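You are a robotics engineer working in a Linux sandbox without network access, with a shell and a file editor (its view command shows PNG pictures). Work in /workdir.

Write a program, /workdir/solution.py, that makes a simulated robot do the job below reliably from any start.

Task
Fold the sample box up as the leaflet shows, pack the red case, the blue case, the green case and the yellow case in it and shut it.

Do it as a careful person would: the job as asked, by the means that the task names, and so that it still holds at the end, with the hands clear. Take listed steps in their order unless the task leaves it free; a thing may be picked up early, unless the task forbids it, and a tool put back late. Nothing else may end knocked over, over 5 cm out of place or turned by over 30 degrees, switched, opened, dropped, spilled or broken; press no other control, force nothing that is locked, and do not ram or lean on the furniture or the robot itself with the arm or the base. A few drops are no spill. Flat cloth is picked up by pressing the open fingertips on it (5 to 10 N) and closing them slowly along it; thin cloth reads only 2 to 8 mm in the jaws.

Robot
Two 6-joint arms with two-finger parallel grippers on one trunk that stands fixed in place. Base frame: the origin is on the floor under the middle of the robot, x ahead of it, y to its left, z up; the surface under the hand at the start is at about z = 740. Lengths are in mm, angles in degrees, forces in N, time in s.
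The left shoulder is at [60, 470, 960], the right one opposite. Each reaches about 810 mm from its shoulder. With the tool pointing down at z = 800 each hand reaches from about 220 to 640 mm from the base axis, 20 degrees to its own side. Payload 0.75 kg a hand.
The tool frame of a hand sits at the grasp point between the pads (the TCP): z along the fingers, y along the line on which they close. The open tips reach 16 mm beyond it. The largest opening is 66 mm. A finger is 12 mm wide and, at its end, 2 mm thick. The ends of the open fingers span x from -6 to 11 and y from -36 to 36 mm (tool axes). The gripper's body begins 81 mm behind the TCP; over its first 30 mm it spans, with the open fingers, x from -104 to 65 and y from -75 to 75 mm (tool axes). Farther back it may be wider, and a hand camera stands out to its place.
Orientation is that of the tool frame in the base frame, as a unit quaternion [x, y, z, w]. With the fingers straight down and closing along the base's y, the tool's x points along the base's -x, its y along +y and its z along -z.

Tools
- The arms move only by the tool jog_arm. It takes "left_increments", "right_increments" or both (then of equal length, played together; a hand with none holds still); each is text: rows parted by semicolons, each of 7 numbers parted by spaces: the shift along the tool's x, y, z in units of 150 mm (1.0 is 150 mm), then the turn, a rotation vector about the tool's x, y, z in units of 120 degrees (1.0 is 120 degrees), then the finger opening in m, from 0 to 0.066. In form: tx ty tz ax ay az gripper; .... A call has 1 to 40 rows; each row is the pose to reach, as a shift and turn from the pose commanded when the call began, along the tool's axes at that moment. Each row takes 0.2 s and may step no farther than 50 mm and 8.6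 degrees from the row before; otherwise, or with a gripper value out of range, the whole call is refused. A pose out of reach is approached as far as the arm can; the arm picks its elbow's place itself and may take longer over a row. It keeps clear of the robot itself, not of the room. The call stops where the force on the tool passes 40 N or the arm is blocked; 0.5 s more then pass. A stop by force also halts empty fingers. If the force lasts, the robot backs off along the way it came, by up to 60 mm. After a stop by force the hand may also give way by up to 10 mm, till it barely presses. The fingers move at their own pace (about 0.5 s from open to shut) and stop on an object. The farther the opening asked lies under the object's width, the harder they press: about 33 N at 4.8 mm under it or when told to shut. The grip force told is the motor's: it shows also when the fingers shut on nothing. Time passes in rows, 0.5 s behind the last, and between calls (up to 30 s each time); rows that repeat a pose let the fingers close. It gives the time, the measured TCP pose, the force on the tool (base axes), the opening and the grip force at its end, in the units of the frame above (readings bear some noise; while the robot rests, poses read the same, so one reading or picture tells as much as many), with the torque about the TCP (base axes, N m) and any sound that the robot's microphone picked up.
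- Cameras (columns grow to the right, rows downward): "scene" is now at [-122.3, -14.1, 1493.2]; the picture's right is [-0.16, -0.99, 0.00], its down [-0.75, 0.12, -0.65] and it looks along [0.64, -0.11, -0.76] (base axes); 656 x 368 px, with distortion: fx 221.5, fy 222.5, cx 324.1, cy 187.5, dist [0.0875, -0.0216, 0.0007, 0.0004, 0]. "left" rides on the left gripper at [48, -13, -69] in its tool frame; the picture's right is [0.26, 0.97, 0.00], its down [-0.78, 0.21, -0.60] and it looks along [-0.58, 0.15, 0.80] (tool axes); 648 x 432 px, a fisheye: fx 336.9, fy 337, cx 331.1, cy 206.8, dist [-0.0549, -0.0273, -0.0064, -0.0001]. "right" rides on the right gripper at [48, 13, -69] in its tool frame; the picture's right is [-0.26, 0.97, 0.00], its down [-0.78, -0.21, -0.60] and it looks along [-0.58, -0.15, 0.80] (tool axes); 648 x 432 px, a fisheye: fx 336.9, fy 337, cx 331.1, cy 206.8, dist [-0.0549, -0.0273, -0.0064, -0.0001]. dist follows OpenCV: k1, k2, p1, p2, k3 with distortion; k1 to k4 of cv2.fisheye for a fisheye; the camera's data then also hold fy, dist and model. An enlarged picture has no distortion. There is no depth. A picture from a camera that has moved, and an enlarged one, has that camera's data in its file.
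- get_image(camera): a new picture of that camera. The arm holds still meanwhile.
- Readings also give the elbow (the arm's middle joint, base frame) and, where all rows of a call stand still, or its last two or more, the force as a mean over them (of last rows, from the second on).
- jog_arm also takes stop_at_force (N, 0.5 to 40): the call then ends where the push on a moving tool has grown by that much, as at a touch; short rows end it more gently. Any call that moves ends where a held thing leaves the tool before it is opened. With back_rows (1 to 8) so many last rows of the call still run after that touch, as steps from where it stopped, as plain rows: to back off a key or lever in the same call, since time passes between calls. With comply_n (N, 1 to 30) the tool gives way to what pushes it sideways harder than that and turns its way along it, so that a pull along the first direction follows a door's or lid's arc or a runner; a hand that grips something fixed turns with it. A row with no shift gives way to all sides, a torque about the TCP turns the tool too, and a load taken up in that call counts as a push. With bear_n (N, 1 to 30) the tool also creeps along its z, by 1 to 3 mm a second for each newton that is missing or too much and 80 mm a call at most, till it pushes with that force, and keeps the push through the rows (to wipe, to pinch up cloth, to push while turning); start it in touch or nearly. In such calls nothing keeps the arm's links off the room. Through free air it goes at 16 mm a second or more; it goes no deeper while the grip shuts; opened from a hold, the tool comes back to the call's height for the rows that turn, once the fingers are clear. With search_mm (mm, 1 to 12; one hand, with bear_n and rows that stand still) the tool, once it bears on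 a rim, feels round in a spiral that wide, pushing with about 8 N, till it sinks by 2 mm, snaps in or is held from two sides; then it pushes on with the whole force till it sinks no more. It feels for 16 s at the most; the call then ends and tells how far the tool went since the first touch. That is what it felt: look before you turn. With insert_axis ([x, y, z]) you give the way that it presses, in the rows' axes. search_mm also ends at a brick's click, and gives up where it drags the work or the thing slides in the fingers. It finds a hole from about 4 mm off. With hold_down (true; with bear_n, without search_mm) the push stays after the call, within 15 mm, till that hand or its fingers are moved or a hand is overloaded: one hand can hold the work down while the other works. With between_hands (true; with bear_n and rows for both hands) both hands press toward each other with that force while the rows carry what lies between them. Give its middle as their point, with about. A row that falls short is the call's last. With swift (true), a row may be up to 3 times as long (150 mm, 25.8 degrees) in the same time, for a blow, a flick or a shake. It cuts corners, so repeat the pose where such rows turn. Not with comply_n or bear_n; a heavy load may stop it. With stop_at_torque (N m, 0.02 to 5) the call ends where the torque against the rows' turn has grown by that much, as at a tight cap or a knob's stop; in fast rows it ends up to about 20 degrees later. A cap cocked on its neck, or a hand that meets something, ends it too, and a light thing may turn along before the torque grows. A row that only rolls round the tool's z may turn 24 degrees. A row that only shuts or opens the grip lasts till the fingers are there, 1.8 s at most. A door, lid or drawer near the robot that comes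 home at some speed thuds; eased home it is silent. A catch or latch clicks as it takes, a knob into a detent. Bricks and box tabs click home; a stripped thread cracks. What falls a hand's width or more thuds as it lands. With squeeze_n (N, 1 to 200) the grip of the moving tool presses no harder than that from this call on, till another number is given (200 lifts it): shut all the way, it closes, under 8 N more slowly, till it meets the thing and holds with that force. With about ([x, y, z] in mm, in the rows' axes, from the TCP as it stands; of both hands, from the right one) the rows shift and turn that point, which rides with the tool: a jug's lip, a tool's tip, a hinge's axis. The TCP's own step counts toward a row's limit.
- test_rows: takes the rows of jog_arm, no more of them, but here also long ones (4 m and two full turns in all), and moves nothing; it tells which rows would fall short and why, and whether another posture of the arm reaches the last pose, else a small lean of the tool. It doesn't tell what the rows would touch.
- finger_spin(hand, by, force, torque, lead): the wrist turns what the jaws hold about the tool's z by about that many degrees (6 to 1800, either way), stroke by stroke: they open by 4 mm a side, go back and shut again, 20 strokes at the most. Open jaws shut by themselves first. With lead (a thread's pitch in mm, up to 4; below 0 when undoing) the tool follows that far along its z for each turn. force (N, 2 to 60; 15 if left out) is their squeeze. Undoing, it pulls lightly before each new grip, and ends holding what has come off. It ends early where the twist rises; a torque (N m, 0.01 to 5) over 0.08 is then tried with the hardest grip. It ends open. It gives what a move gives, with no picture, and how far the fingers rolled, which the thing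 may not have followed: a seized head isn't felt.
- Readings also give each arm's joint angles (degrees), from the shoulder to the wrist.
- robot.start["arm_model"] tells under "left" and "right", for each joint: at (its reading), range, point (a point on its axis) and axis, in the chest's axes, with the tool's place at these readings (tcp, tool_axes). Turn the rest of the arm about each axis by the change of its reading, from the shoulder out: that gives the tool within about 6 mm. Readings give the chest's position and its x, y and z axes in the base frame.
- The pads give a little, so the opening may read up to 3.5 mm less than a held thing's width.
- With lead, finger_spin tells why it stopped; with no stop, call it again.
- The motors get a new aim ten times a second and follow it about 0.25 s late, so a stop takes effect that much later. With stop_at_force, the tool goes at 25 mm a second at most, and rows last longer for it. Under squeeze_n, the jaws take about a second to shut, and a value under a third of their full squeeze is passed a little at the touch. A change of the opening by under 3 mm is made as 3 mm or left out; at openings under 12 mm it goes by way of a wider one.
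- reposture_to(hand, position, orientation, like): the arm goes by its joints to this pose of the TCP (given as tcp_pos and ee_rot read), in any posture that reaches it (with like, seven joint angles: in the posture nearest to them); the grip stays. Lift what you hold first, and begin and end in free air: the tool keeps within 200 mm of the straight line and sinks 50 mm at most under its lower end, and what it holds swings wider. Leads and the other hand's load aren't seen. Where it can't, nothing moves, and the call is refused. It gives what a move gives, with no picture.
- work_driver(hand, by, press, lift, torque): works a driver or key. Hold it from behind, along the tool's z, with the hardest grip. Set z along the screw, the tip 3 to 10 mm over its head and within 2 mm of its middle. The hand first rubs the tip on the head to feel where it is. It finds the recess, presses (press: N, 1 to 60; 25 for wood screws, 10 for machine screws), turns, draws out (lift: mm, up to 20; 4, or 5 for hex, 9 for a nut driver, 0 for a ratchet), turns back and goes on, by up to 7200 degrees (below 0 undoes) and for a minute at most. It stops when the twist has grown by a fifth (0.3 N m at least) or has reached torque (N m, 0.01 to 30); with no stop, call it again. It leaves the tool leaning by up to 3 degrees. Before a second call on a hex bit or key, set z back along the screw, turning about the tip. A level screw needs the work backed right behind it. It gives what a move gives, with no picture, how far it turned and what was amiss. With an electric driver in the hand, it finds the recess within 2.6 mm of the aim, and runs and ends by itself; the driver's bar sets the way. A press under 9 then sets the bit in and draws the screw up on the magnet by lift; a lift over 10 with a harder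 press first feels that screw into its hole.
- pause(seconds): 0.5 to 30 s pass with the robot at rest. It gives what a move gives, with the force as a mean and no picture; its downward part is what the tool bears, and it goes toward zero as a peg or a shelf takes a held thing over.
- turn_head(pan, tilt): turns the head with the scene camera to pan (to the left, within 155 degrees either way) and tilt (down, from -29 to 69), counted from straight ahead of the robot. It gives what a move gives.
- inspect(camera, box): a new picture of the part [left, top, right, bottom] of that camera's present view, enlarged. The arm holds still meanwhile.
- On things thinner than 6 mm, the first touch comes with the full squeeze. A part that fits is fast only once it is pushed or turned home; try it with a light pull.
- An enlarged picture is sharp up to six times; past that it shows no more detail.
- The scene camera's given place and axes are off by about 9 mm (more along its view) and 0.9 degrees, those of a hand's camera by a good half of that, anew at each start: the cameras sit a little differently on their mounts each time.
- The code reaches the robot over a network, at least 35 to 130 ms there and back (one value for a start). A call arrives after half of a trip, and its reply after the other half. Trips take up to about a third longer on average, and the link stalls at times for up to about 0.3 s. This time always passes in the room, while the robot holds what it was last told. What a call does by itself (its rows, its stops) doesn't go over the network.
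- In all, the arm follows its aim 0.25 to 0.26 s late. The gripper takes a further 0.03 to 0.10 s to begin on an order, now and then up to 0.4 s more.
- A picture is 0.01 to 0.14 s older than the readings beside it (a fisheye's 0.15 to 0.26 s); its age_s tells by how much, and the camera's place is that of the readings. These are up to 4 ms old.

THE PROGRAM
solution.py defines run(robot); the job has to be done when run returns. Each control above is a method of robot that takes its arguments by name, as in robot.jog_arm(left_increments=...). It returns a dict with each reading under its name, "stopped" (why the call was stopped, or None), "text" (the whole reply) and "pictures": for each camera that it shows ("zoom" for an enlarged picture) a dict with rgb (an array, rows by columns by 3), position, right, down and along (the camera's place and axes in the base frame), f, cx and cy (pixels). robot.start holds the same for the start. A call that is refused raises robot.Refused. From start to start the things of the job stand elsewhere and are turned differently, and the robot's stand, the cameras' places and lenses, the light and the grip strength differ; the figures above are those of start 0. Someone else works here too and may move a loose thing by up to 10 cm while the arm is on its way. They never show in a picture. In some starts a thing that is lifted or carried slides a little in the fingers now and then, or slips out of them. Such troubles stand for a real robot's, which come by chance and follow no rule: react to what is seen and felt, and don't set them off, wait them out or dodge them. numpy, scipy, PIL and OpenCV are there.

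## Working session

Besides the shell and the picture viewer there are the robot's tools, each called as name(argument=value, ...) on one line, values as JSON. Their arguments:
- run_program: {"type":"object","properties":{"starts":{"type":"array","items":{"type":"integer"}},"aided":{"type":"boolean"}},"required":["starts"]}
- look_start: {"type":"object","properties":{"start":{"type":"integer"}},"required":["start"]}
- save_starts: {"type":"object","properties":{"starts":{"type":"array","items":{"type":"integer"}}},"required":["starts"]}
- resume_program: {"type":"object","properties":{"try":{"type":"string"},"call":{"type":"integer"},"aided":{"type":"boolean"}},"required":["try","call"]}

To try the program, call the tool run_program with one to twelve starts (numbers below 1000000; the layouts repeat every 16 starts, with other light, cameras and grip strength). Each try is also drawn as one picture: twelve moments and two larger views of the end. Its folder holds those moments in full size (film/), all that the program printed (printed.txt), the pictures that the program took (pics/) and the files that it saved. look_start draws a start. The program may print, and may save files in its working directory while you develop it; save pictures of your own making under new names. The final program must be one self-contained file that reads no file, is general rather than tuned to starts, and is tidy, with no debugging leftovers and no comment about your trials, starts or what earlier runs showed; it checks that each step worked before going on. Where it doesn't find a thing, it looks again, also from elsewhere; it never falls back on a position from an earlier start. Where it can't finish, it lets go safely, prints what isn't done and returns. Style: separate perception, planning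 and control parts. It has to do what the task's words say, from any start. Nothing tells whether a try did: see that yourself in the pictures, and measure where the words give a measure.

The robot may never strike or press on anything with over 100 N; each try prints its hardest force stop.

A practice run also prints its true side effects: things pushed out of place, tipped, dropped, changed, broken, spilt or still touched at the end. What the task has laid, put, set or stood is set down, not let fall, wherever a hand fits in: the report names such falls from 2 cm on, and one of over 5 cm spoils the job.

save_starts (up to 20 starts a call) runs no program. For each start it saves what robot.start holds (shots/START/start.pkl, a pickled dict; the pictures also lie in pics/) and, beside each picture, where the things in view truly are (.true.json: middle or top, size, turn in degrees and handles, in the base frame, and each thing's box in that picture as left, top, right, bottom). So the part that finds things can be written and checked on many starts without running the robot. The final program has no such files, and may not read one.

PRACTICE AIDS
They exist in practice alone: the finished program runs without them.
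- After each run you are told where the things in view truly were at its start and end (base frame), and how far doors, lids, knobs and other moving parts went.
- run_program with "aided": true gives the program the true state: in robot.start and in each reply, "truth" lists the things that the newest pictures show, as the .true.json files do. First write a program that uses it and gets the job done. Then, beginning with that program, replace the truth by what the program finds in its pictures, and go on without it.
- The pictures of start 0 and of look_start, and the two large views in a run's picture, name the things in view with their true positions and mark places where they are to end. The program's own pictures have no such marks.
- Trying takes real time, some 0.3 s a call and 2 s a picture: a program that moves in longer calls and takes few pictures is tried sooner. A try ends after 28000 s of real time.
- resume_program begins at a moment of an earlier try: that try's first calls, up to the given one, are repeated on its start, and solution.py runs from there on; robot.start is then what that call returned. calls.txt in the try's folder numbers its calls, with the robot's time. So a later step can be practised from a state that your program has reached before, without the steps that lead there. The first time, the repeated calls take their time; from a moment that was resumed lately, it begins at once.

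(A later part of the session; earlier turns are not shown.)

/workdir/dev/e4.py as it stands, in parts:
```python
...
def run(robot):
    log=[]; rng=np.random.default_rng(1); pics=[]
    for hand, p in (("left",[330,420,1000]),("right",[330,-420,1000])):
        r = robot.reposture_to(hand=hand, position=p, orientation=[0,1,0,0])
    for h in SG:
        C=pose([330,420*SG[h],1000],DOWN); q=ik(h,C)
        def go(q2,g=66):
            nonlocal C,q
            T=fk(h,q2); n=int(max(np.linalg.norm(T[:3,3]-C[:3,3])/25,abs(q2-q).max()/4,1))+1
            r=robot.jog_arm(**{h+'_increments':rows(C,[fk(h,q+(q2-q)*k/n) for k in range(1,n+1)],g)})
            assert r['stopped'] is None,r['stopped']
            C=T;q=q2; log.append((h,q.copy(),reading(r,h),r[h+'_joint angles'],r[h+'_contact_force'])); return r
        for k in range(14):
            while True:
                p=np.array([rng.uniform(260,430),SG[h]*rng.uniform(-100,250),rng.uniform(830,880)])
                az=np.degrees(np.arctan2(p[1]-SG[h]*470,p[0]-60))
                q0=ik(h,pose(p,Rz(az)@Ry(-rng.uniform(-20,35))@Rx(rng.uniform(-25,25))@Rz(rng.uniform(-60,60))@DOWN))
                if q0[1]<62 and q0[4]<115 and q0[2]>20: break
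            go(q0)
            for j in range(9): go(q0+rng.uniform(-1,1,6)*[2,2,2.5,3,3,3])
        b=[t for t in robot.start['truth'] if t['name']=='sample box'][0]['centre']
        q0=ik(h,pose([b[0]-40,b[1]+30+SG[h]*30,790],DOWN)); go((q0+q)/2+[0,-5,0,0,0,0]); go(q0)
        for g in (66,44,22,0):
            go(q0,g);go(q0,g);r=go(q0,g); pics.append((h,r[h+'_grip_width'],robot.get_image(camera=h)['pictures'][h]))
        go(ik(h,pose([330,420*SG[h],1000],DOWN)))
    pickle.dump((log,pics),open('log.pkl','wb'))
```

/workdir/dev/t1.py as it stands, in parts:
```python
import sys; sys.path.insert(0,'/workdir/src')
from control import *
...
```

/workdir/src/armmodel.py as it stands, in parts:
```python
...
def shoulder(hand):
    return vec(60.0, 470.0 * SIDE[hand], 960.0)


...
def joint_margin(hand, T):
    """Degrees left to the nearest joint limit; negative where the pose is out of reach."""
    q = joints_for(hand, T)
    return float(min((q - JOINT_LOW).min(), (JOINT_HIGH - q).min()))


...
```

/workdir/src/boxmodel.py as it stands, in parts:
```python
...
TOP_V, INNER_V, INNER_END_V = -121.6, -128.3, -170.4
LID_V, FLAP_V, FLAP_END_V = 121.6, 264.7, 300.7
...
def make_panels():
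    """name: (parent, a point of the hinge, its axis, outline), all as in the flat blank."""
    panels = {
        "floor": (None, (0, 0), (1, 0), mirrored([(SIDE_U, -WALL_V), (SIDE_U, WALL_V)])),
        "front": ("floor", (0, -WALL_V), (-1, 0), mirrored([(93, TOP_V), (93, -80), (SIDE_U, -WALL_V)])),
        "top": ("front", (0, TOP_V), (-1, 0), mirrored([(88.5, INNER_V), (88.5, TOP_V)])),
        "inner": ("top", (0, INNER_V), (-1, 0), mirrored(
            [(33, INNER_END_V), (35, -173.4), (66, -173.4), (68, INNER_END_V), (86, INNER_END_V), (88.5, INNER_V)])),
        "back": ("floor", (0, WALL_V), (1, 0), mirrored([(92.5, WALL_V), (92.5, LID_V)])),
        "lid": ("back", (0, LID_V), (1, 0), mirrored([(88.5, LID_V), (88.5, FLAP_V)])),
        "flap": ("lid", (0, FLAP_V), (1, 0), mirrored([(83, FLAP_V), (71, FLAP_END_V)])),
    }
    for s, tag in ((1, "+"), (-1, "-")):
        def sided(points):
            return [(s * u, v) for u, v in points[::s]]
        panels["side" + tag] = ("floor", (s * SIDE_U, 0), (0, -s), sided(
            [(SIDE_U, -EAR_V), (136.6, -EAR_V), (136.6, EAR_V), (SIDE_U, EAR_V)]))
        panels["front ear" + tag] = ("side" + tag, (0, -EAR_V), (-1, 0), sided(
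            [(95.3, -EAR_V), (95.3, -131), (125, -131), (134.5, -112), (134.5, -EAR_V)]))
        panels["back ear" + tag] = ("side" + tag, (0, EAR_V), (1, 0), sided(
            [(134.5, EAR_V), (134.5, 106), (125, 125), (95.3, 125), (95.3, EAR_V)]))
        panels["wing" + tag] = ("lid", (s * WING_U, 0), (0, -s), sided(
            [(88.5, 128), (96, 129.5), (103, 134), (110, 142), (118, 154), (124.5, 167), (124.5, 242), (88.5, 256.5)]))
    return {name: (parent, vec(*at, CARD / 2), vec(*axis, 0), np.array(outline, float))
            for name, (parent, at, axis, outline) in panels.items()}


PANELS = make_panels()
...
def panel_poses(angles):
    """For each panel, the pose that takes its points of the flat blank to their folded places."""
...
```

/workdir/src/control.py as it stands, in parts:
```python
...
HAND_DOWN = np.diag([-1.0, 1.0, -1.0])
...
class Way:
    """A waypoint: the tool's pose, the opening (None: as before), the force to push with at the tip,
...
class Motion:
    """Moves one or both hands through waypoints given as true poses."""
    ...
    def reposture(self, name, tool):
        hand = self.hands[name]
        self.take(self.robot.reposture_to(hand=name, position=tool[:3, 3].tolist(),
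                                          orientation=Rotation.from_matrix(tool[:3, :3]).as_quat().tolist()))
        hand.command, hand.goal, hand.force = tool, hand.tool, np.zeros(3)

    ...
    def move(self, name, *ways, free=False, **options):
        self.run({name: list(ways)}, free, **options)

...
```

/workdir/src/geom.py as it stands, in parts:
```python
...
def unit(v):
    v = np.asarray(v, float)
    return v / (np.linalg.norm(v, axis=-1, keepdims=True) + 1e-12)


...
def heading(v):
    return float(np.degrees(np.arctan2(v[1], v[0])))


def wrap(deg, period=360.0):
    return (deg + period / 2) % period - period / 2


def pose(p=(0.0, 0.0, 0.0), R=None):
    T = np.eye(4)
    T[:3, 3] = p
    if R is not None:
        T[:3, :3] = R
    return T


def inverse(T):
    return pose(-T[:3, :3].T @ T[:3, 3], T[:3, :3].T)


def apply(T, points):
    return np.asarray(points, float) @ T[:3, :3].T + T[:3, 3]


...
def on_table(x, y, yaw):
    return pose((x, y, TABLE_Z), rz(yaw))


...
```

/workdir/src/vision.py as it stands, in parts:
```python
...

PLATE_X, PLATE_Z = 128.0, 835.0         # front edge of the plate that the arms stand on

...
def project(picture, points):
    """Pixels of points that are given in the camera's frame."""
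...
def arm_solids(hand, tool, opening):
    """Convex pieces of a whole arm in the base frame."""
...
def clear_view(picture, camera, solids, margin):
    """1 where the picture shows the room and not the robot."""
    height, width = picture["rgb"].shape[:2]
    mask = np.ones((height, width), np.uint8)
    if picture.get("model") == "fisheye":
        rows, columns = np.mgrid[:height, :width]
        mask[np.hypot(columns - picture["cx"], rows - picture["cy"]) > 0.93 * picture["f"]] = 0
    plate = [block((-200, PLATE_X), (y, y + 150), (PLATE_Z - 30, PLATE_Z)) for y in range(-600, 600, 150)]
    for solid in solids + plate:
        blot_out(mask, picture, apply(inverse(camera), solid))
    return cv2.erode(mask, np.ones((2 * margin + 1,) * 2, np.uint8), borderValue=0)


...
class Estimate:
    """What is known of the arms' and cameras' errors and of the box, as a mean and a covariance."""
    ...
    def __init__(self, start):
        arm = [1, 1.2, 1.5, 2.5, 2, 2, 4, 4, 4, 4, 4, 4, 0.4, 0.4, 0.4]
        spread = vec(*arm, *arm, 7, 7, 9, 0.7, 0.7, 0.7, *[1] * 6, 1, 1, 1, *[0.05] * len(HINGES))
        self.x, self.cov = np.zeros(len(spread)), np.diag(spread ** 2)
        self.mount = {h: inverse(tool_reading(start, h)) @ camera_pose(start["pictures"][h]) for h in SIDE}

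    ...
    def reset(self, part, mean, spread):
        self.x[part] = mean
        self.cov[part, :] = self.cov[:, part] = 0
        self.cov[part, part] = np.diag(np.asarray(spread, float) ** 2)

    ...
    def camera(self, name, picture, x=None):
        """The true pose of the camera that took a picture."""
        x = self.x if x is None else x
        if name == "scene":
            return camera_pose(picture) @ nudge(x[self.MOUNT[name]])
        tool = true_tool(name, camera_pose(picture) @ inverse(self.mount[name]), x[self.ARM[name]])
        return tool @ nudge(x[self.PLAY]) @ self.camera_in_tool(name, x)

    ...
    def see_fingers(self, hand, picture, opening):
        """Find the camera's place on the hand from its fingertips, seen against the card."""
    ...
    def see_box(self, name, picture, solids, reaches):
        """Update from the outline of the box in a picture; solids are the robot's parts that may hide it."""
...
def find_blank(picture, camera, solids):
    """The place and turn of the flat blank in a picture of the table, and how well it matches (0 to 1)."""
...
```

View /workdir/m1.png

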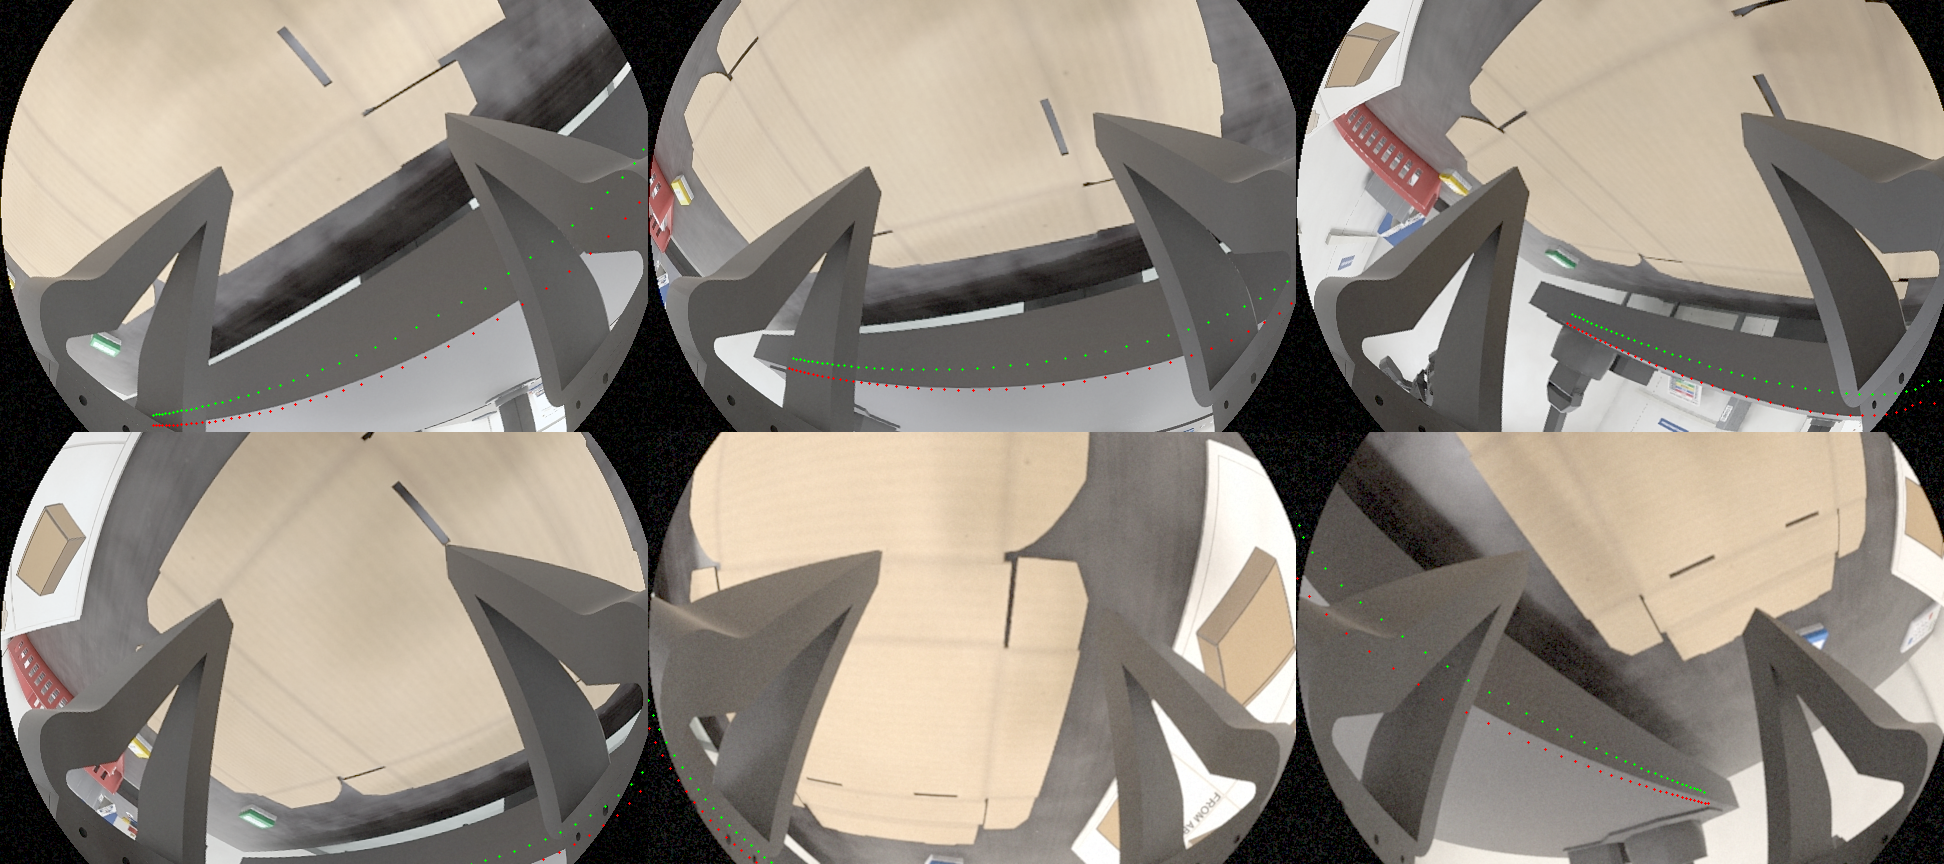

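```bash
cd /workdir/src && sed -i 's/^PLATE_X, PLATE_Z = 128.0, 835.0 /PLATE_X, PLATE_Z = 174.0, 834.0 /; s/(PLATE_Z - 30, PLATE_Z))/(PLATE_Z - 62, PLATE_Z))/' vision.py && cat > work.py <<'EOF'
from control import *


def pointing(direction, chisel):
    """The tool's axes with the fingers along direction and its x as near to chisel as may be."""
    z = unit(direction)
    x = unit(vec(*chisel) - z * (z @ vec(*chisel)))
    return np.stack([x, np.cross(z, x), z], 1)


def leaning(azimuth, lean, roll=0.0):
    """The tool's axes with the fingers down, leant by lean so that they point toward azimuth; at roll 0
    the camera is on the side that they point away from."""
    return rz(azimuth) @ ry(-lean) @ rz(roll) @ HAND_DOWN


def tip_at(point, R, part=(0, 0, 0)):
    """The tool's pose with the middle of the tips (or a part beside it, in tool axes) at a point."""
    return pose(point, R) @ pose(-TIP - vec(*part))


def bearing(hand, point):
    return heading(vec(*point) - shoulder(hand))


class Cell:
    def __init__(self, robot):
        self.robot = robot
        self.estimate = Estimate(robot.start)
        self.motion = Motion(robot, self.estimate)
        self.hands = self.motion.hands

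    def solids(self):
        return [s for h in self.hands.values() for s in arm_solids(h.name, h.tool, h.width)]

    def picture(self, camera):
        return self.robot.get_image(camera=camera)["pictures"][camera]

    def park_pose(self, hand):
        return pose((300, 400 * SIDE[hand], 960), leaning(-30 * SIDE[hand], 0))

    def zoom(self, points, margin=6):
        """An enlarged scene picture that holds these points of the base frame."""
        pixels = project(self.overview, apply(inverse(self.estimate.camera("scene", self.overview)), points))
        size = self.overview["rgb"].shape[1::-1]
        low, high = np.clip(pixels.min(0) - margin, 0, size), np.clip(pixels.max(0) + margin, 0, size)
        return self.robot.inspect(camera="scene", box=[int(v) for v in (*low, *high)])["pictures"]["zoom"]

    def corners(self, names=PANELS):
        poses = panel_poses(self.estimate.angles)
        return np.vstack([apply(self.estimate.box @ poses[n], np.c_[PANELS[n][3], np.zeros(len(PANELS[n][3]))])
                          for n in names])

    def survey(self):
        est = self.estimate
        for hand in SIDE:
            self.motion.reposture(hand, self.park_pose(hand))
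        self.robot.turn_head(pan=0, tilt=55)
        self.overview = self.picture("scene")
        place, match = find_blank(self.overview, est.camera("scene", self.overview), self.solids())
        est.reset(est.BOX, place, (30, 30, 5))
        zoom = self.zoom(self.corners(), 10)
        fits = []
        middle = vec(0, (FLAP_END_V + INNER_END_V) / 2, 0)
        state = est.x.copy(), est.cov.copy()
        for guess in (place, vec(*apply(on_table(*place), 2 * middle)[:2], wrap(place[2] + 180))):
            est.x, est.cov = state[0].copy(), state[1].copy()
            est.reset(est.BOX, guess, (30, 30, 5))
            fits.append((est.see_box("scene", zoom, self.solids(), (20, 14, 10, 6, 4, 3, 3)), est.x, est.cov))
        print("blank", place, match, [f[0] for f in fits])
        _, est.x, est.cov = max(fits, key=lambda f: f[0][0])

    def look(self, hand, reaches=(8, 5, 3, 3)):
        self.last = self.picture(hand)
        return self.estimate.see_box(hand, self.last, self.solids(), reaches)

    def calibrate(self, hand):
        est, s = self.estimate, SIDE[hand]
        views = [((0, 20 + 40 * s, 45), 20, 0), ((0, 30 * s, 110), 10, 60), ((0, 60 + 60 * s, 120), 15, -60),
                 ((-20, 60 + 130 * s, 90), -10, 0), ((20, 60 * s, 100), 30, 0)]
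        for k, (at, lean, roll) in enumerate(views):
            p = apply(est.box, at)
            p[0] = np.clip(p[0], 290, 440)
            T = tip_at(p, leaning(bearing(hand, p), lean, roll))
            if joint_margin(hand, T) < 0:
                print("skip view", k)
                continue
            if k == 0:
                self.motion.move(hand, Way(pose((0, 0, 70)) @ T, pace=40))
            self.motion.move(hand, Way(T, pace=30, rest=1), free=True)
            picture = self.picture(hand)
            if k == 0:
                m = est.see_fingers(hand, picture, self.hands[hand].width)
                print("fingers", len(m), np.median(np.abs(m)))
                continue
            r = est.see_box(hand, picture, self.solids(), (40, 30, 20, 12, 8, 5, 3, 3) if k < 3 else (16, 10, 6, 3, 3))
            print(hand, k, r, est.x[est.PLAY], est.x[est.BOX])
        self.motion.move(hand, Way(self.park_pose(hand), pace=40), free=True)
EOF
cat > /workdir/dev/harness.py <<'EOF'
import sys, os, pickle, time, builtins, traceback
sys.path.insert(0,'/workdir/src')
from work import *
np.set_printoptions(precision=1, suppress=True, linewidth=170)
OUT=open('out.txt','w')
def log(*a): builtins._print(*[round(float(v),2) if isinstance(v,(float,np.floating)) else v for v in a],file=OUT,flush=True)
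if not hasattr(builtins,'_print'): builtins._print=builtins.print
builtins.print=log
TRUE={'front wall':'front','wall top':'top','inner wall':'inner','back wall':'back','lid':'lid','lid flap':'flap'}
for w,t in (('left','-'),('right','+')):
    TRUE.update({w+' side':'side'+t,w+' front ear':'front ear'+t,w+' back ear':'back ear'+t,w+' lid wing':'wing'+t})
class Proxy:
    def __init__(s,robot,n=0): s.r=robot; s.n=n; s.start=robot.start; s.Refused=robot.Refused; s.truth={}; s.fresh={}; s.note(robot.start); s.hist=[]
    def note(s,r):
        s.fresh={}
        for t in r.get('truth',[]): s.truth[t['name']]=t; s.fresh[t['name']]=t
    def __getattr__(s,k):
        f=getattr(s.r,k)
        def g(**kw):
            s.n+=1; r=f(**kw); s.note(r); return r
        return g
    def angles(s): return {TRUE[n[11:]]:int(t['now']) for n,t in s.fresh.items() if n[11:] in TRUE and n.startswith('sample box')}
    def box(s):
        t=s.fresh.get('sample box'); return t and (t['centre'],t['yaw'],t['tilt'])
def checkpoint(c,name):
    r=c.robot; c.robot=c.motion.robot=None
    pickle.dump((c,r.n),open(f'cp_{name}.pkl','wb')); c.robot=c.motion.robot=r
    log('CHECKPOINT',name,'call',r.n)
def restore(robot,path):
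    c,n=pickle.load(open('/workdir/runs/'+path,'rb')); c.robot=c.motion.robot=Proxy(robot,n); return c
SHOTS=[]
def shot(c,label='',cam='scene',pts=None):
    if cam=='scene': pic=c.zoom(c.corners() if pts is None else pts,8)
    else: pic=c.picture(cam)
    im=cv2.resize((255*(pic['rgb']/255)**.75).astype('u1'),(656,400)).copy(); cv2.putText(im,label,(5,18),0,.55,(255,255,0),2); SHOTS.append(im)
    S=SHOTS[-9:]; S=S+[im*0]*(-len(S)%3)
    cv2.imwrite('sheet.png',np.vstack([np.hstack(S[i:i+3]) for i in range(0,len(S),3)])[...,::-1])
def state(c,h,label=''):
    H=c.hands[h]; B=inverse(c.estimate.box)
    log(label,h,'tip',apply(B,H.tip),'goal',apply(B@H.goal,TIP),'F',B[:3,:3]@H.felt,'w',H.width,{k:v for k,v in c.robot.angles().items() if v},c.robot.box())
def guarded(f):
    def run(robot):
        try: f(robot)
        except Exception: log(traceback.format_exc())
    return run
EOF
cat > /workdir/solution.py <<'EOF'
import sys; sys.path.insert(0,'/workdir/dev')
from harness import *
@guarded
def run(robot):
    c=Cell(Proxy(robot))
    c.survey()
    for h in SIDE: c.calibrate(h)
    log(c.estimate.x[:45]); log(np.sqrt(np.diag(c.estimate.cov))[:45]); log(c.robot.box())
    for h in SIDE: log(c.hands[h].trim*10)
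    checkpoint(c,'cal')
EOF
```

```text
(no output)
```

run_program(starts=[10], aided=true)

```text
start 10: the program ran to its end; ended at 45 s after 29 calls; force stops 0; side effects: none; picture: runs/008_start10/film.png
truly, at the start (base frame, mm): sample box middle [357.0, -25.0, 741.0], turned -8.0 degrees; red case middle [339.0, -344.0, 749.0], turned -161.0 degrees; sample box inside top [357.0, -24.0, 743.0], turned -8.0 degrees; blue case middle [377.0, -268.0, 749.0], turned 156.0 degrees; green case middle [276.0, 315.0, 749.0], turned 180.0 degrees; yellow case middle [474.0, 343.0, 749.0], turned -114.0 degrees; sample box inner wall middle [337.0, -174.0, 741.0], turned to 0.0 degrees (shut 90.0, open 0.0); sample box wall top middle [340.0, -149.0, 741.0], turned to -0.0 degrees (shut 90.0, open 0.0); sample box front wall middle [343.0, -124.0, 741.0], turned to -0.0 degrees (shut 90.0, open 0.0); sample box right front ear middle [456.0, -141.0, 741.0], turned to -0.0 degrees (shut 90.0, open 0.0); sample box lid middle [383.0, 166.0, 741.0], turned to 0.0 degrees (shut 90.0, open 0.0); sample box left front ear middle [230.0, -111.0, 741.0], turned to -0.0 degrees (shut 90.0, open 0.0); sample box right side middle [470.0, -41.0, 741.0], turned to 0.0 degrees (shut 90.0, open 0.0); sample box lid flap middle [395.0, 255.0, 741.0], turned to 0.0 degrees (shut 90.0, open 0.0); sample box left lid wing middle [280.0, 183.0, 741.0], turned to 0.0 degrees (shut 90.0, open 0.0); sample box back wall middle [370.0, 73.0, 741.0], turned to -0.0 degrees (shut 90.0, open 0.0)
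truly, at the end (base frame, mm): sample box middle [357.0, -25.0, 741.0], turned -8.0 degrees; red case middle [339.0, -344.0, 749.0], turned -161.0 degrees; sample box inside top [357.0, -24.0, 743.0], turned -8.0 degrees; blue case middle [377.0, -268.0, 749.0], turned 156.0 degrees; green case middle [276.0, 315.0, 749.0], turned 180.0 degrees; yellow case middle [474.0, 343.0, 749.0], turned -114.0 degrees; sample box lid flap middle [395.0, 255.0, 741.0], turned to 0.0 degrees (shut 90.0, open 0.0); sample box left lid wing middle [280.0, 183.0, 741.0], turned to 0.0 degrees (shut 90.0, open 0.0); sample box inner wall middle [337.0, -174.0, 741.0], turned to 0.0 degrees (shut 90.0, open 0.0); sample box lid middle [383.0, 166.0, 741.0], turned to 0.0 degrees (shut 90.0, open 0.0); sample box wall top middle [340.0, -149.0, 741.0], turned to -0.0 degrees (shut 90.0, open 0.0); sample box front wall middle [343.0, -124.0, 741.0], turned to -0.0 degrees (shut 90.0, open 0.0); sample box left front ear middle [230.0, -111.0, 741.0], turned to -0.0 degrees (shut 90.0, open 0.0); sample box right front ear middle [456.0, -141.0, 741.0], turned to -0.0 degrees (shut 90.0, open 0.0); sample box right lid wing middle [487.0, 155.0, 741.0], turned to 0.0 degrees (shut 90.0, open 0.0); sample box left back ear middle [257.0, 88.0, 741.0], turned to 0.0 degrees (shut 90.0, open 0.0)
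truly, parts that move: sample box inner wall turns from 90 (shut) to 0 (open) degrees: 0 at the start, 0 to 0 on the way, 0 at the end; sample box wall top turns from 90 (shut) to 0 (open) degrees: -0 at the start, -0 to -0 on the way, -0 at the end; sample box front wall turns from 90 (shut) to 0 (open) degrees: -0 at the start, -0 to -0 on the way, -0 at the end; sample box right front ear turns from 90 (shut) to 0 (open) degrees: -0 at the start, -0 to -0 on the way, -0 at the end; sample box lid turns from 90 (shut) to 0 (open) degrees: 0 at the start, 0 to 0 on the way, 0 at the end; sample box left front ear turns from 90 (shut) to 0 (open) degrees: -0 at the start, -0 to -0 on the way, -0 at the end; sample box right side turns from 90 (shut) to 0 (open) degrees: 0 at the start, 0 to 0 on the way, 0 at the end; sample box lid flap turns from 90 (shut) to 0 (open) degrees: 0 at the start, 0 to 0 on the way, 0 at the end
```

```bash
cd /workdir; cat runs/008_start10/out.txt; tail -3 runs/008_start10/calls.txt
```

```text
blank [356. -20.  -6.] 0.88 [(np.int64(395), 403), (np.int64(53), 424)]
fingers 50 0.14
left 1 (np.int64(127), 154) [-0.  0.  0.  0.  0.  0.] [358.8 -26.8  -7.8]
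left 2 (np.int64(202), 268) [-0.9 -0.2 -0.3  0.  -0.  -0.1] [361.7 -25.6  -8.1]
left 3 (np.int64(163), 180) [-0.4 -0.  -0.3 -0.  -0.1 -0. ] [360.  -25.8  -7.9]
left 4 (np.int64(155), 172) [ 0.   0.  -0.1  0.  -0.  -0.1] [359.3 -25.6  -7.8]
fingers 56 0.13
right 1 (np.int64(180), 191) [ 0.  0.  0.  0. -0.  0.] [360.6 -24.8  -7.7]
right 2 (np.int64(108), 114) [-0.1 -0.3  0.2 -0.   0.   0. ] [361.1 -24.1  -7.7]
right 3 (np.int64(108), 113) [-0.3  0.2  0.2 -0.   0.  -0. ] [362.9 -23.9  -7.4]
right 4 (np.int64(222), 245) [-0.   0.6  0.1 -0.2  0.1  0. ] [361.2 -24.1  -7.6]
[  1.    0.5  -0.3  -1.9   0.2  -0.2   1.5   0.5   2.9  -1.5  -4.    4.2   0.1  -0.3  -0.3  -0.    0.   -0.3   1.3  -1.1   0.1  -0.8  -0.5   0.1  -1.6  -2.4   1.7  -0.2
   0.5  -0.2  -0.1   1.6  -4.    0.9   0.1  -0.2  -0.    0.6   0.1  -0.2   0.1   0.  361.2 -24.1  -7.6]
[0.3 0.5 0.7 0.2 0.5 0.3 3.5 2.9 2.8 0.1 0.1 0.3 0.1 0.1 0.1 0.4 0.5 0.6 0.2 0.4 0.3 3.5 3.  2.5 0.1 0.1 0.2 0.1 0.1 0.1 3.5 3.  1.9 0.1 0.2 0.3 0.6 0.6 0.4 0.1 0.1 0.1
 3.1 3.4 0.3]
([357.0, -25.0, 741.0], -8.0, 0)
[[-0.2 -1.1  0.   0.6  0.4 -0.5]
 [ 0.6 -0.4  1.3 -0.3  0.3  0.4]]
[[-1.2 -0.9  0.6  0.1 -0.5 -0.4]
 [ 1.2 -1.1  0.8  0.6  1.5  0.2]]
CHECKPOINT cal call 29
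27 42.7 s jog_arm
28 42.8 s get_image
29 45.3 s jog_arm
```

```bash
cd /workdir; ls; ls src dev runs; wc -l src/*.py dev/*.py; cat src/geom.py src/armmodel.py src/boxmodel.py
```

```text
dev
geo0.py
geo1.py
m1.png
m2.png
pics
rect.png
runs
shots
solution.py
src
start0
true_poses.npy
dev:
__pycache__
a1.pkl
a1.py
a2.py
a3.py
a4.py
a5.py
base.py
e1.py
e2.py
e3.py
e4.py
flat.py
harness.py
kin.py
t1.py
v1.py
v2.py
valid_004_start10_left.png
valid_004_start10_right.png
valid_004_start26_left.png
valid_004_start26_right.png

runs:
002_start7
003_start7
004_start10
004_start26
005_start7
006_start10
007_start10
007_start11
007_start4
008_start10

src:
__pycache__
armmodel.py
boxmodel.py
control.py
geom.py
vision.py
work.py
   87 src/armmodel.py
   94 src/boxmodel.py
  153 src/control.py
  103 src/geom.py
  327 src/vision.py
   98 src/work.py
   24 dev/a1.py
   21 dev/a2.py
   11 dev/a3.py
   21 dev/a4.py
   56 dev/a5.py
   15 dev/base.py
   25 dev/e1.py
   21 dev/e2.py
   41 dev/e3.py
   35 dev/e4.py
   63 dev/flat.py
   45 dev/harness.py
   29 dev/kin.py
   14 dev/t1.py
   17 dev/v1.py
   23 dev/v2.py
 1323 total
import cv2
import numpy as np
from scipy.ndimage import map_coordinates
from scipy.spatial.transform import Rotation

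# ======================================================================================
# Geometry (mm, degrees; a pose is a 4 x 4 matrix)
# ======================================================================================

TABLE_Z = 740.0
UP = np.array([0.0, 0.0, 1.0])


class Failed(Exception):
    """A step of the job could not be done."""


def vec(*values):
    return np.array(values, float)


def unit(v):
    v = np.asarray(v, float)
    return v / (np.linalg.norm(v, axis=-1, keepdims=True) + 1e-12)


def sin(deg):
    return np.sin(np.radians(deg))


def cos(deg):
    return np.cos(np.radians(deg))


def heading(v):
    return float(np.degrees(np.arctan2(v[1], v[0])))


def wrap(deg, period=360.0):
    return (deg + period / 2) % period - period / 2


def pose(p=(0.0, 0.0, 0.0), R=None):
    T = np.eye(4)
    T[:3, 3] = p
    if R is not None:
        T[:3, :3] = R
    return T


def inverse(T):
    return pose(-T[:3, :3].T @ T[:3, 3], T[:3, :3].T)


def apply(T, points):
    return np.asarray(points, float) @ T[:3, :3].T + T[:3, 3]


def turn(rotation_vector):
    return cv2.Rodrigues(np.radians(np.asarray(rotation_vector, float)))[0]


def turn_of(R):
    return np.degrees(Rotation.from_matrix(R[:3, :3]).as_rotvec())


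def rx(deg):
    c, s = cos(deg), sin(deg)
    return np.array([[1, 0, 0], [0, c, -s], [0, s, c]])


def ry(deg):
    c, s = cos(deg), sin(deg)
    return np.array([[c, 0, s], [0, 1, 0], [-s, 0, c]])


def rz(deg):
    c, s = cos(deg), sin(deg)
    return np.array([[c, -s, 0], [s, c, 0], [0, 0, 1]])


def nudge(x):
    """The pose of a shift x[:3] and a rotation vector x[3:]."""
    return pose(x[:3], turn(x[3:6]))


def nudge_of(T):
    return np.r_[T[:3, 3], turn_of(T)]


def on_table(x, y, yaw):
    return pose((x, y, TABLE_Z), rz(yaw))


def blend(A, B, f):
    return pose(A[:3, 3] + f * (B[:3, 3] - A[:3, 3]),
                A[:3, :3] @ turn(f * turn_of(A[:3, :3].T @ B[:3, :3])))


def gap_between(A, B):
    """Distance and angle between two poses."""
    D = inverse(A) @ B
    return np.linalg.norm(D[:3, 3]), np.linalg.norm(turn_of(D))
from geom import *

# ======================================================================================
# Model of the arms
# ======================================================================================

SIDE = {"left": 1, "right": -1}
UPPER_ARM, FOREARM, WRIST_TO_TCP = np.hypot(60.0, 300.0), 300.0, 199.8
WRIST_TO_TOOL = np.array([[0.0, 0, 1], [0, 1, 0], [-1, 0, 0]])
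JOINT_AXIS = (2, 1, 1, 0, 1, 0)
JOINT_LOW = vec(-170, -100, 12, -150, 8, -170)
JOINT_HIGH = vec(170, 67, 170, 150, 122, 170)
LINK_MASSES = ((1, (20, 0, 210), 0.79), (2, (110, 0, 0), 0.32), (3, (50, 0, 0), 0.41),
               (4, (45, 0, 0), 0.12), (5, (5, 0, 0), 0.62))
JOINT_GIVE = vec(0.5, 0.14, 0.17, 0.5, 0.7, 2.0)        # degrees per N m

# The fingertip is a chisel: its edge runs along the tool's x, its middle is at TIP.
TIP = vec(3.55, 0.0, 16.0)
TIP_HALF_WIDTH = 5.15
WIDE_OPEN = 66.0


def shoulder(hand):
    return vec(60.0, 470.0 * SIDE[hand], 960.0)


def joint_frames(hand, q):
    frames = [pose(shoulder(hand), rz(q[0]))]
    for shift, R in (((0, 0, 0), ry(q[1])), ((60, 0, 300), ry(q[2] - 90)), ((200, 0, 0), rx(q[3])),
                     ((100, 0, 0), ry(q[4])), ((105, 0, 0), rx(q[5])),
                     ((WRIST_TO_TCP - 105, 0, 0), WRIST_TO_TOOL)):
        frames.append(frames[-1] @ pose(shift, R))
    return frames


def tool_at(hand, q):
    return joint_frames(hand, q)[-1]


def joints_for(hand, T):
    """Joint angles for a tool pose, elbow up and wrist bent down."""
    w = T[:3, 3] - WRIST_TO_TCP * T[:3, 2] - shoulder(hand)
    d = np.linalg.norm(w)
    a, b = UPPER_ARM, FOREARM
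    at_shoulder = np.degrees(np.arccos(np.clip((a * a + d * d - b * b) / (2 * a * d), -1, 1)))
    at_wrist = np.degrees(np.arccos(np.clip((b * b + d * d - a * a) / (2 * b * d), -1, 1)))
    rise = np.degrees(np.arcsin(w[2] / d))
    q1, q2 = heading(w), 90 - rise - at_shoulder - heading((300, 60))
    q3 = at_wrist - rise + 90 - q2
    M = (rz(q1) @ ry(q2 + q3 - 90)).T @ T[:3, :3] @ WRIST_TO_TOOL.T
    return vec(q1, q2, q3, heading((-M[2, 0], M[1, 0])),
               np.degrees(np.arccos(np.clip(M[0, 0], -1, 1))), heading((M[0, 2], M[0, 1])))


def joint_margin(hand, T):
    """Degrees left to the nearest joint limit; negative where the pose is out of reach."""
    q = joints_for(hand, T)
    return float(min((q - JOINT_LOW).min(), (JOINT_HIGH - q).min()))


def joint_torques(frames, point, force, upto=5):
    """Torques (N m) that a force at a point has about the joints up to the given one."""
    torques = np.zeros(6)
    for j in range(upto + 1):
        r, a = point - frames[j][:3, 3], frames[j][:3, JOINT_AXIS[j]]
        torques[j] = (a[0] * (r[1] * force[2] - r[2] * force[1]) + a[1] * (r[2] * force[0] - r[0] * force[2])
                      + a[2] * (r[0] * force[1] - r[1] * force[0])) / 1000
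    return torques


def sag_and_friction(frames):
    """By how many degrees each joint hangs off its command, and the half width of its dead band."""
    g = sum(joint_torques(frames, apply(frames[k], at), (0, 0, -9.81 * m), k) for k, at, m in LINK_MASSES)
    sag = vec(0, 0.15, 0, 0, 0, 0) + vec(0, 0.135, 0.175, 0.5, 0.55, 0) * g
    band = vec(0.25, 0.15, 0.35, 0.18, 0.15, 0.3) + vec(0, 0.085, 0.025, 0, 0, 0) * np.abs(g)
    return sag, band


def true_tool(hand, read, errors):
    """Where the tool is, from its reading and the arm's errors (6 joint offsets, a shift of the base)."""
    q = joints_for(hand, read)
    return pose(errors[6:9]) @ tool_at(hand, q + errors[:6]) @ inverse(tool_at(hand, q)) @ read


def joints_to_read(hand, T, errors):
    """The joint readings at which the tool truly is at T."""
    return joints_for(hand, pose(-errors[6:9]) @ T) - errors[:6]
from armmodel import *

# ======================================================================================
# Model of the box. Box frame: origin under the middle of the floor, u across the blank,
# v along it toward the lid, z up. "+" and "-" name the parts at positive and negative u.
# ======================================================================================

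CARD = 2.8                      # thickness
SIDE_U, WALL_V, WALL_H = 91.5, 76.6, 45.1
EAR_V, WING_U = 73.3, 87.0
TOP_V, INNER_V, INNER_END_V = -121.6, -128.3, -170.4
LID_V, FLAP_V, FLAP_END_V = 121.6, 264.7, 300.7
SLOTS = [[(s * 33, -67.5), (s * 69, -67.5), (s * 69, -72), (s * 33, -72)] for s in (1, -1)]


def mirrored(half):
    return half + [(-u, v) for u, v in reversed(half)]


def make_panels():
    """name: (parent, a point of the hinge, its axis, outline), all as in the flat blank."""
    panels = {
        "floor": (None, (0, 0), (1, 0), mirrored([(SIDE_U, -WALL_V), (SIDE_U, WALL_V)])),
        "front": ("floor", (0, -WALL_V), (-1, 0), mirrored([(93, TOP_V), (93, -80), (SIDE_U, -WALL_V)])),
        "top": ("front", (0, TOP_V), (-1, 0), mirrored([(88.5, INNER_V), (88.5, TOP_V)])),
        "inner": ("top", (0, INNER_V), (-1, 0), mirrored(
            [(33, INNER_END_V), (35, -173.4), (66, -173.4), (68, INNER_END_V), (86, INNER_END_V), (88.5, INNER_V)])),
        "back": ("floor", (0, WALL_V), (1, 0), mirrored([(92.5, WALL_V), (92.5, LID_V)])),
        "lid": ("back", (0, LID_V), (1, 0), mirrored([(88.5, LID_V), (88.5, FLAP_V)])),
        "flap": ("lid", (0, FLAP_V), (1, 0), mirrored([(83, FLAP_V), (71, FLAP_END_V)])),
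    }
    for s, tag in ((1, "+"), (-1, "-")):
        def sided(points):
            return [(s * u, v) for u, v in points[::s]]
        panels["side" + tag] = ("floor", (s * SIDE_U, 0), (0, -s), sided(
            [(SIDE_U, -EAR_V), (136.6, -EAR_V), (136.6, EAR_V), (SIDE_U, EAR_V)]))
        panels["front ear" + tag] = ("side" + tag, (0, -EAR_V), (-1, 0), sided(
            [(95.3, -EAR_V), (95.3, -131), (125, -131), (134.5, -112), (134.5, -EAR_V)]))
        panels["back ear" + tag] = ("side" + tag, (0, EAR_V), (1, 0), sided(
            [(134.5, EAR_V), (134.5, 106), (125, 125), (95.3, 125), (95.3, EAR_V)]))
        panels["wing" + tag] = ("lid", (s * WING_U, 0), (0, -s), sided(
            [(88.5, 128), (96, 129.5), (103, 134), (110, 142), (118, 154), (124.5, 167), (124.5, 242), (88.5, 256.5)]))
    return {name: (parent, vec(*at, CARD / 2), vec(*axis, 0), np.array(outline, float))
            for name, (parent, at, axis, outline) in panels.items()}


PANELS = make_panels()
HINGES = [name for name in PANELS if name != "floor"]


def panel_poses(angles):
    """For each panel, the pose that takes its points of the flat blank to their folded places."""
    poses = {"floor": np.eye(4)}
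    for name in HINGES:
        parent, at, axis, _ = PANELS[name]
        R = turn(axis * angles.get(name, 0.0))
        poses[name] = poses[parent] @ pose(at - R @ at, R)
    return poses


def inside_polygon(outline, points):
    """Which of the points (.., 2) lie within the outline."""
    x, y = points[..., 0], points[..., 1]
    inside = np.zeros(x.shape, bool)
    for (ax, ay), (bx, by) in zip(outline, np.roll(outline, -1, 0)):
        if ay != by:
            inside ^= ((ay > y) != (by > y)) & (x < ax + (y - ay) * (bx - ax) / (by - ay))
    return inside


def make_rim(step=4.0):
    """Points along the cut edges: their panel's number, place, outward normal, and their edge's number."""
    rim = []
    edge = 0
    for number, (name, (_, _, _, outline)) in enumerate(PANELS.items()):
        for loop in [outline] + ([np.array(s, float) for s in SLOTS] if name == "floor" else []):
            for a, b in zip(loop, np.roll(loop, -1, 0)):
                length = np.linalg.norm(b - a)
                if length < 6:
                    continue
                edge += 1
                t = (b - a) / length
                n = vec(t[1], -t[0])
                if inside_polygon(loop, (a + b) / 2 + 0.3 * n) == (loop is outline):
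                    n = -n
                for d in np.linspace(2, length - 2, max(2, int(length / step))):
                    p = a + d * t
                    joined = loop is outline and any(inside_polygon(o[3], p + 1.8 * n) for o in PANELS.values())
                    rim.append((number, *p, *n, edge, joined))
    rim = np.array(rim)
    return rim[:, 0].astype(int), rim[:, 1:3], rim[:, 3:5], rim[:, 5].astype(int), rim[:, 6] > 0


RIM_PANEL, RIM_AT, RIM_NORMAL, RIM_EDGE, RIM_IS_CREASE = make_rim()
```

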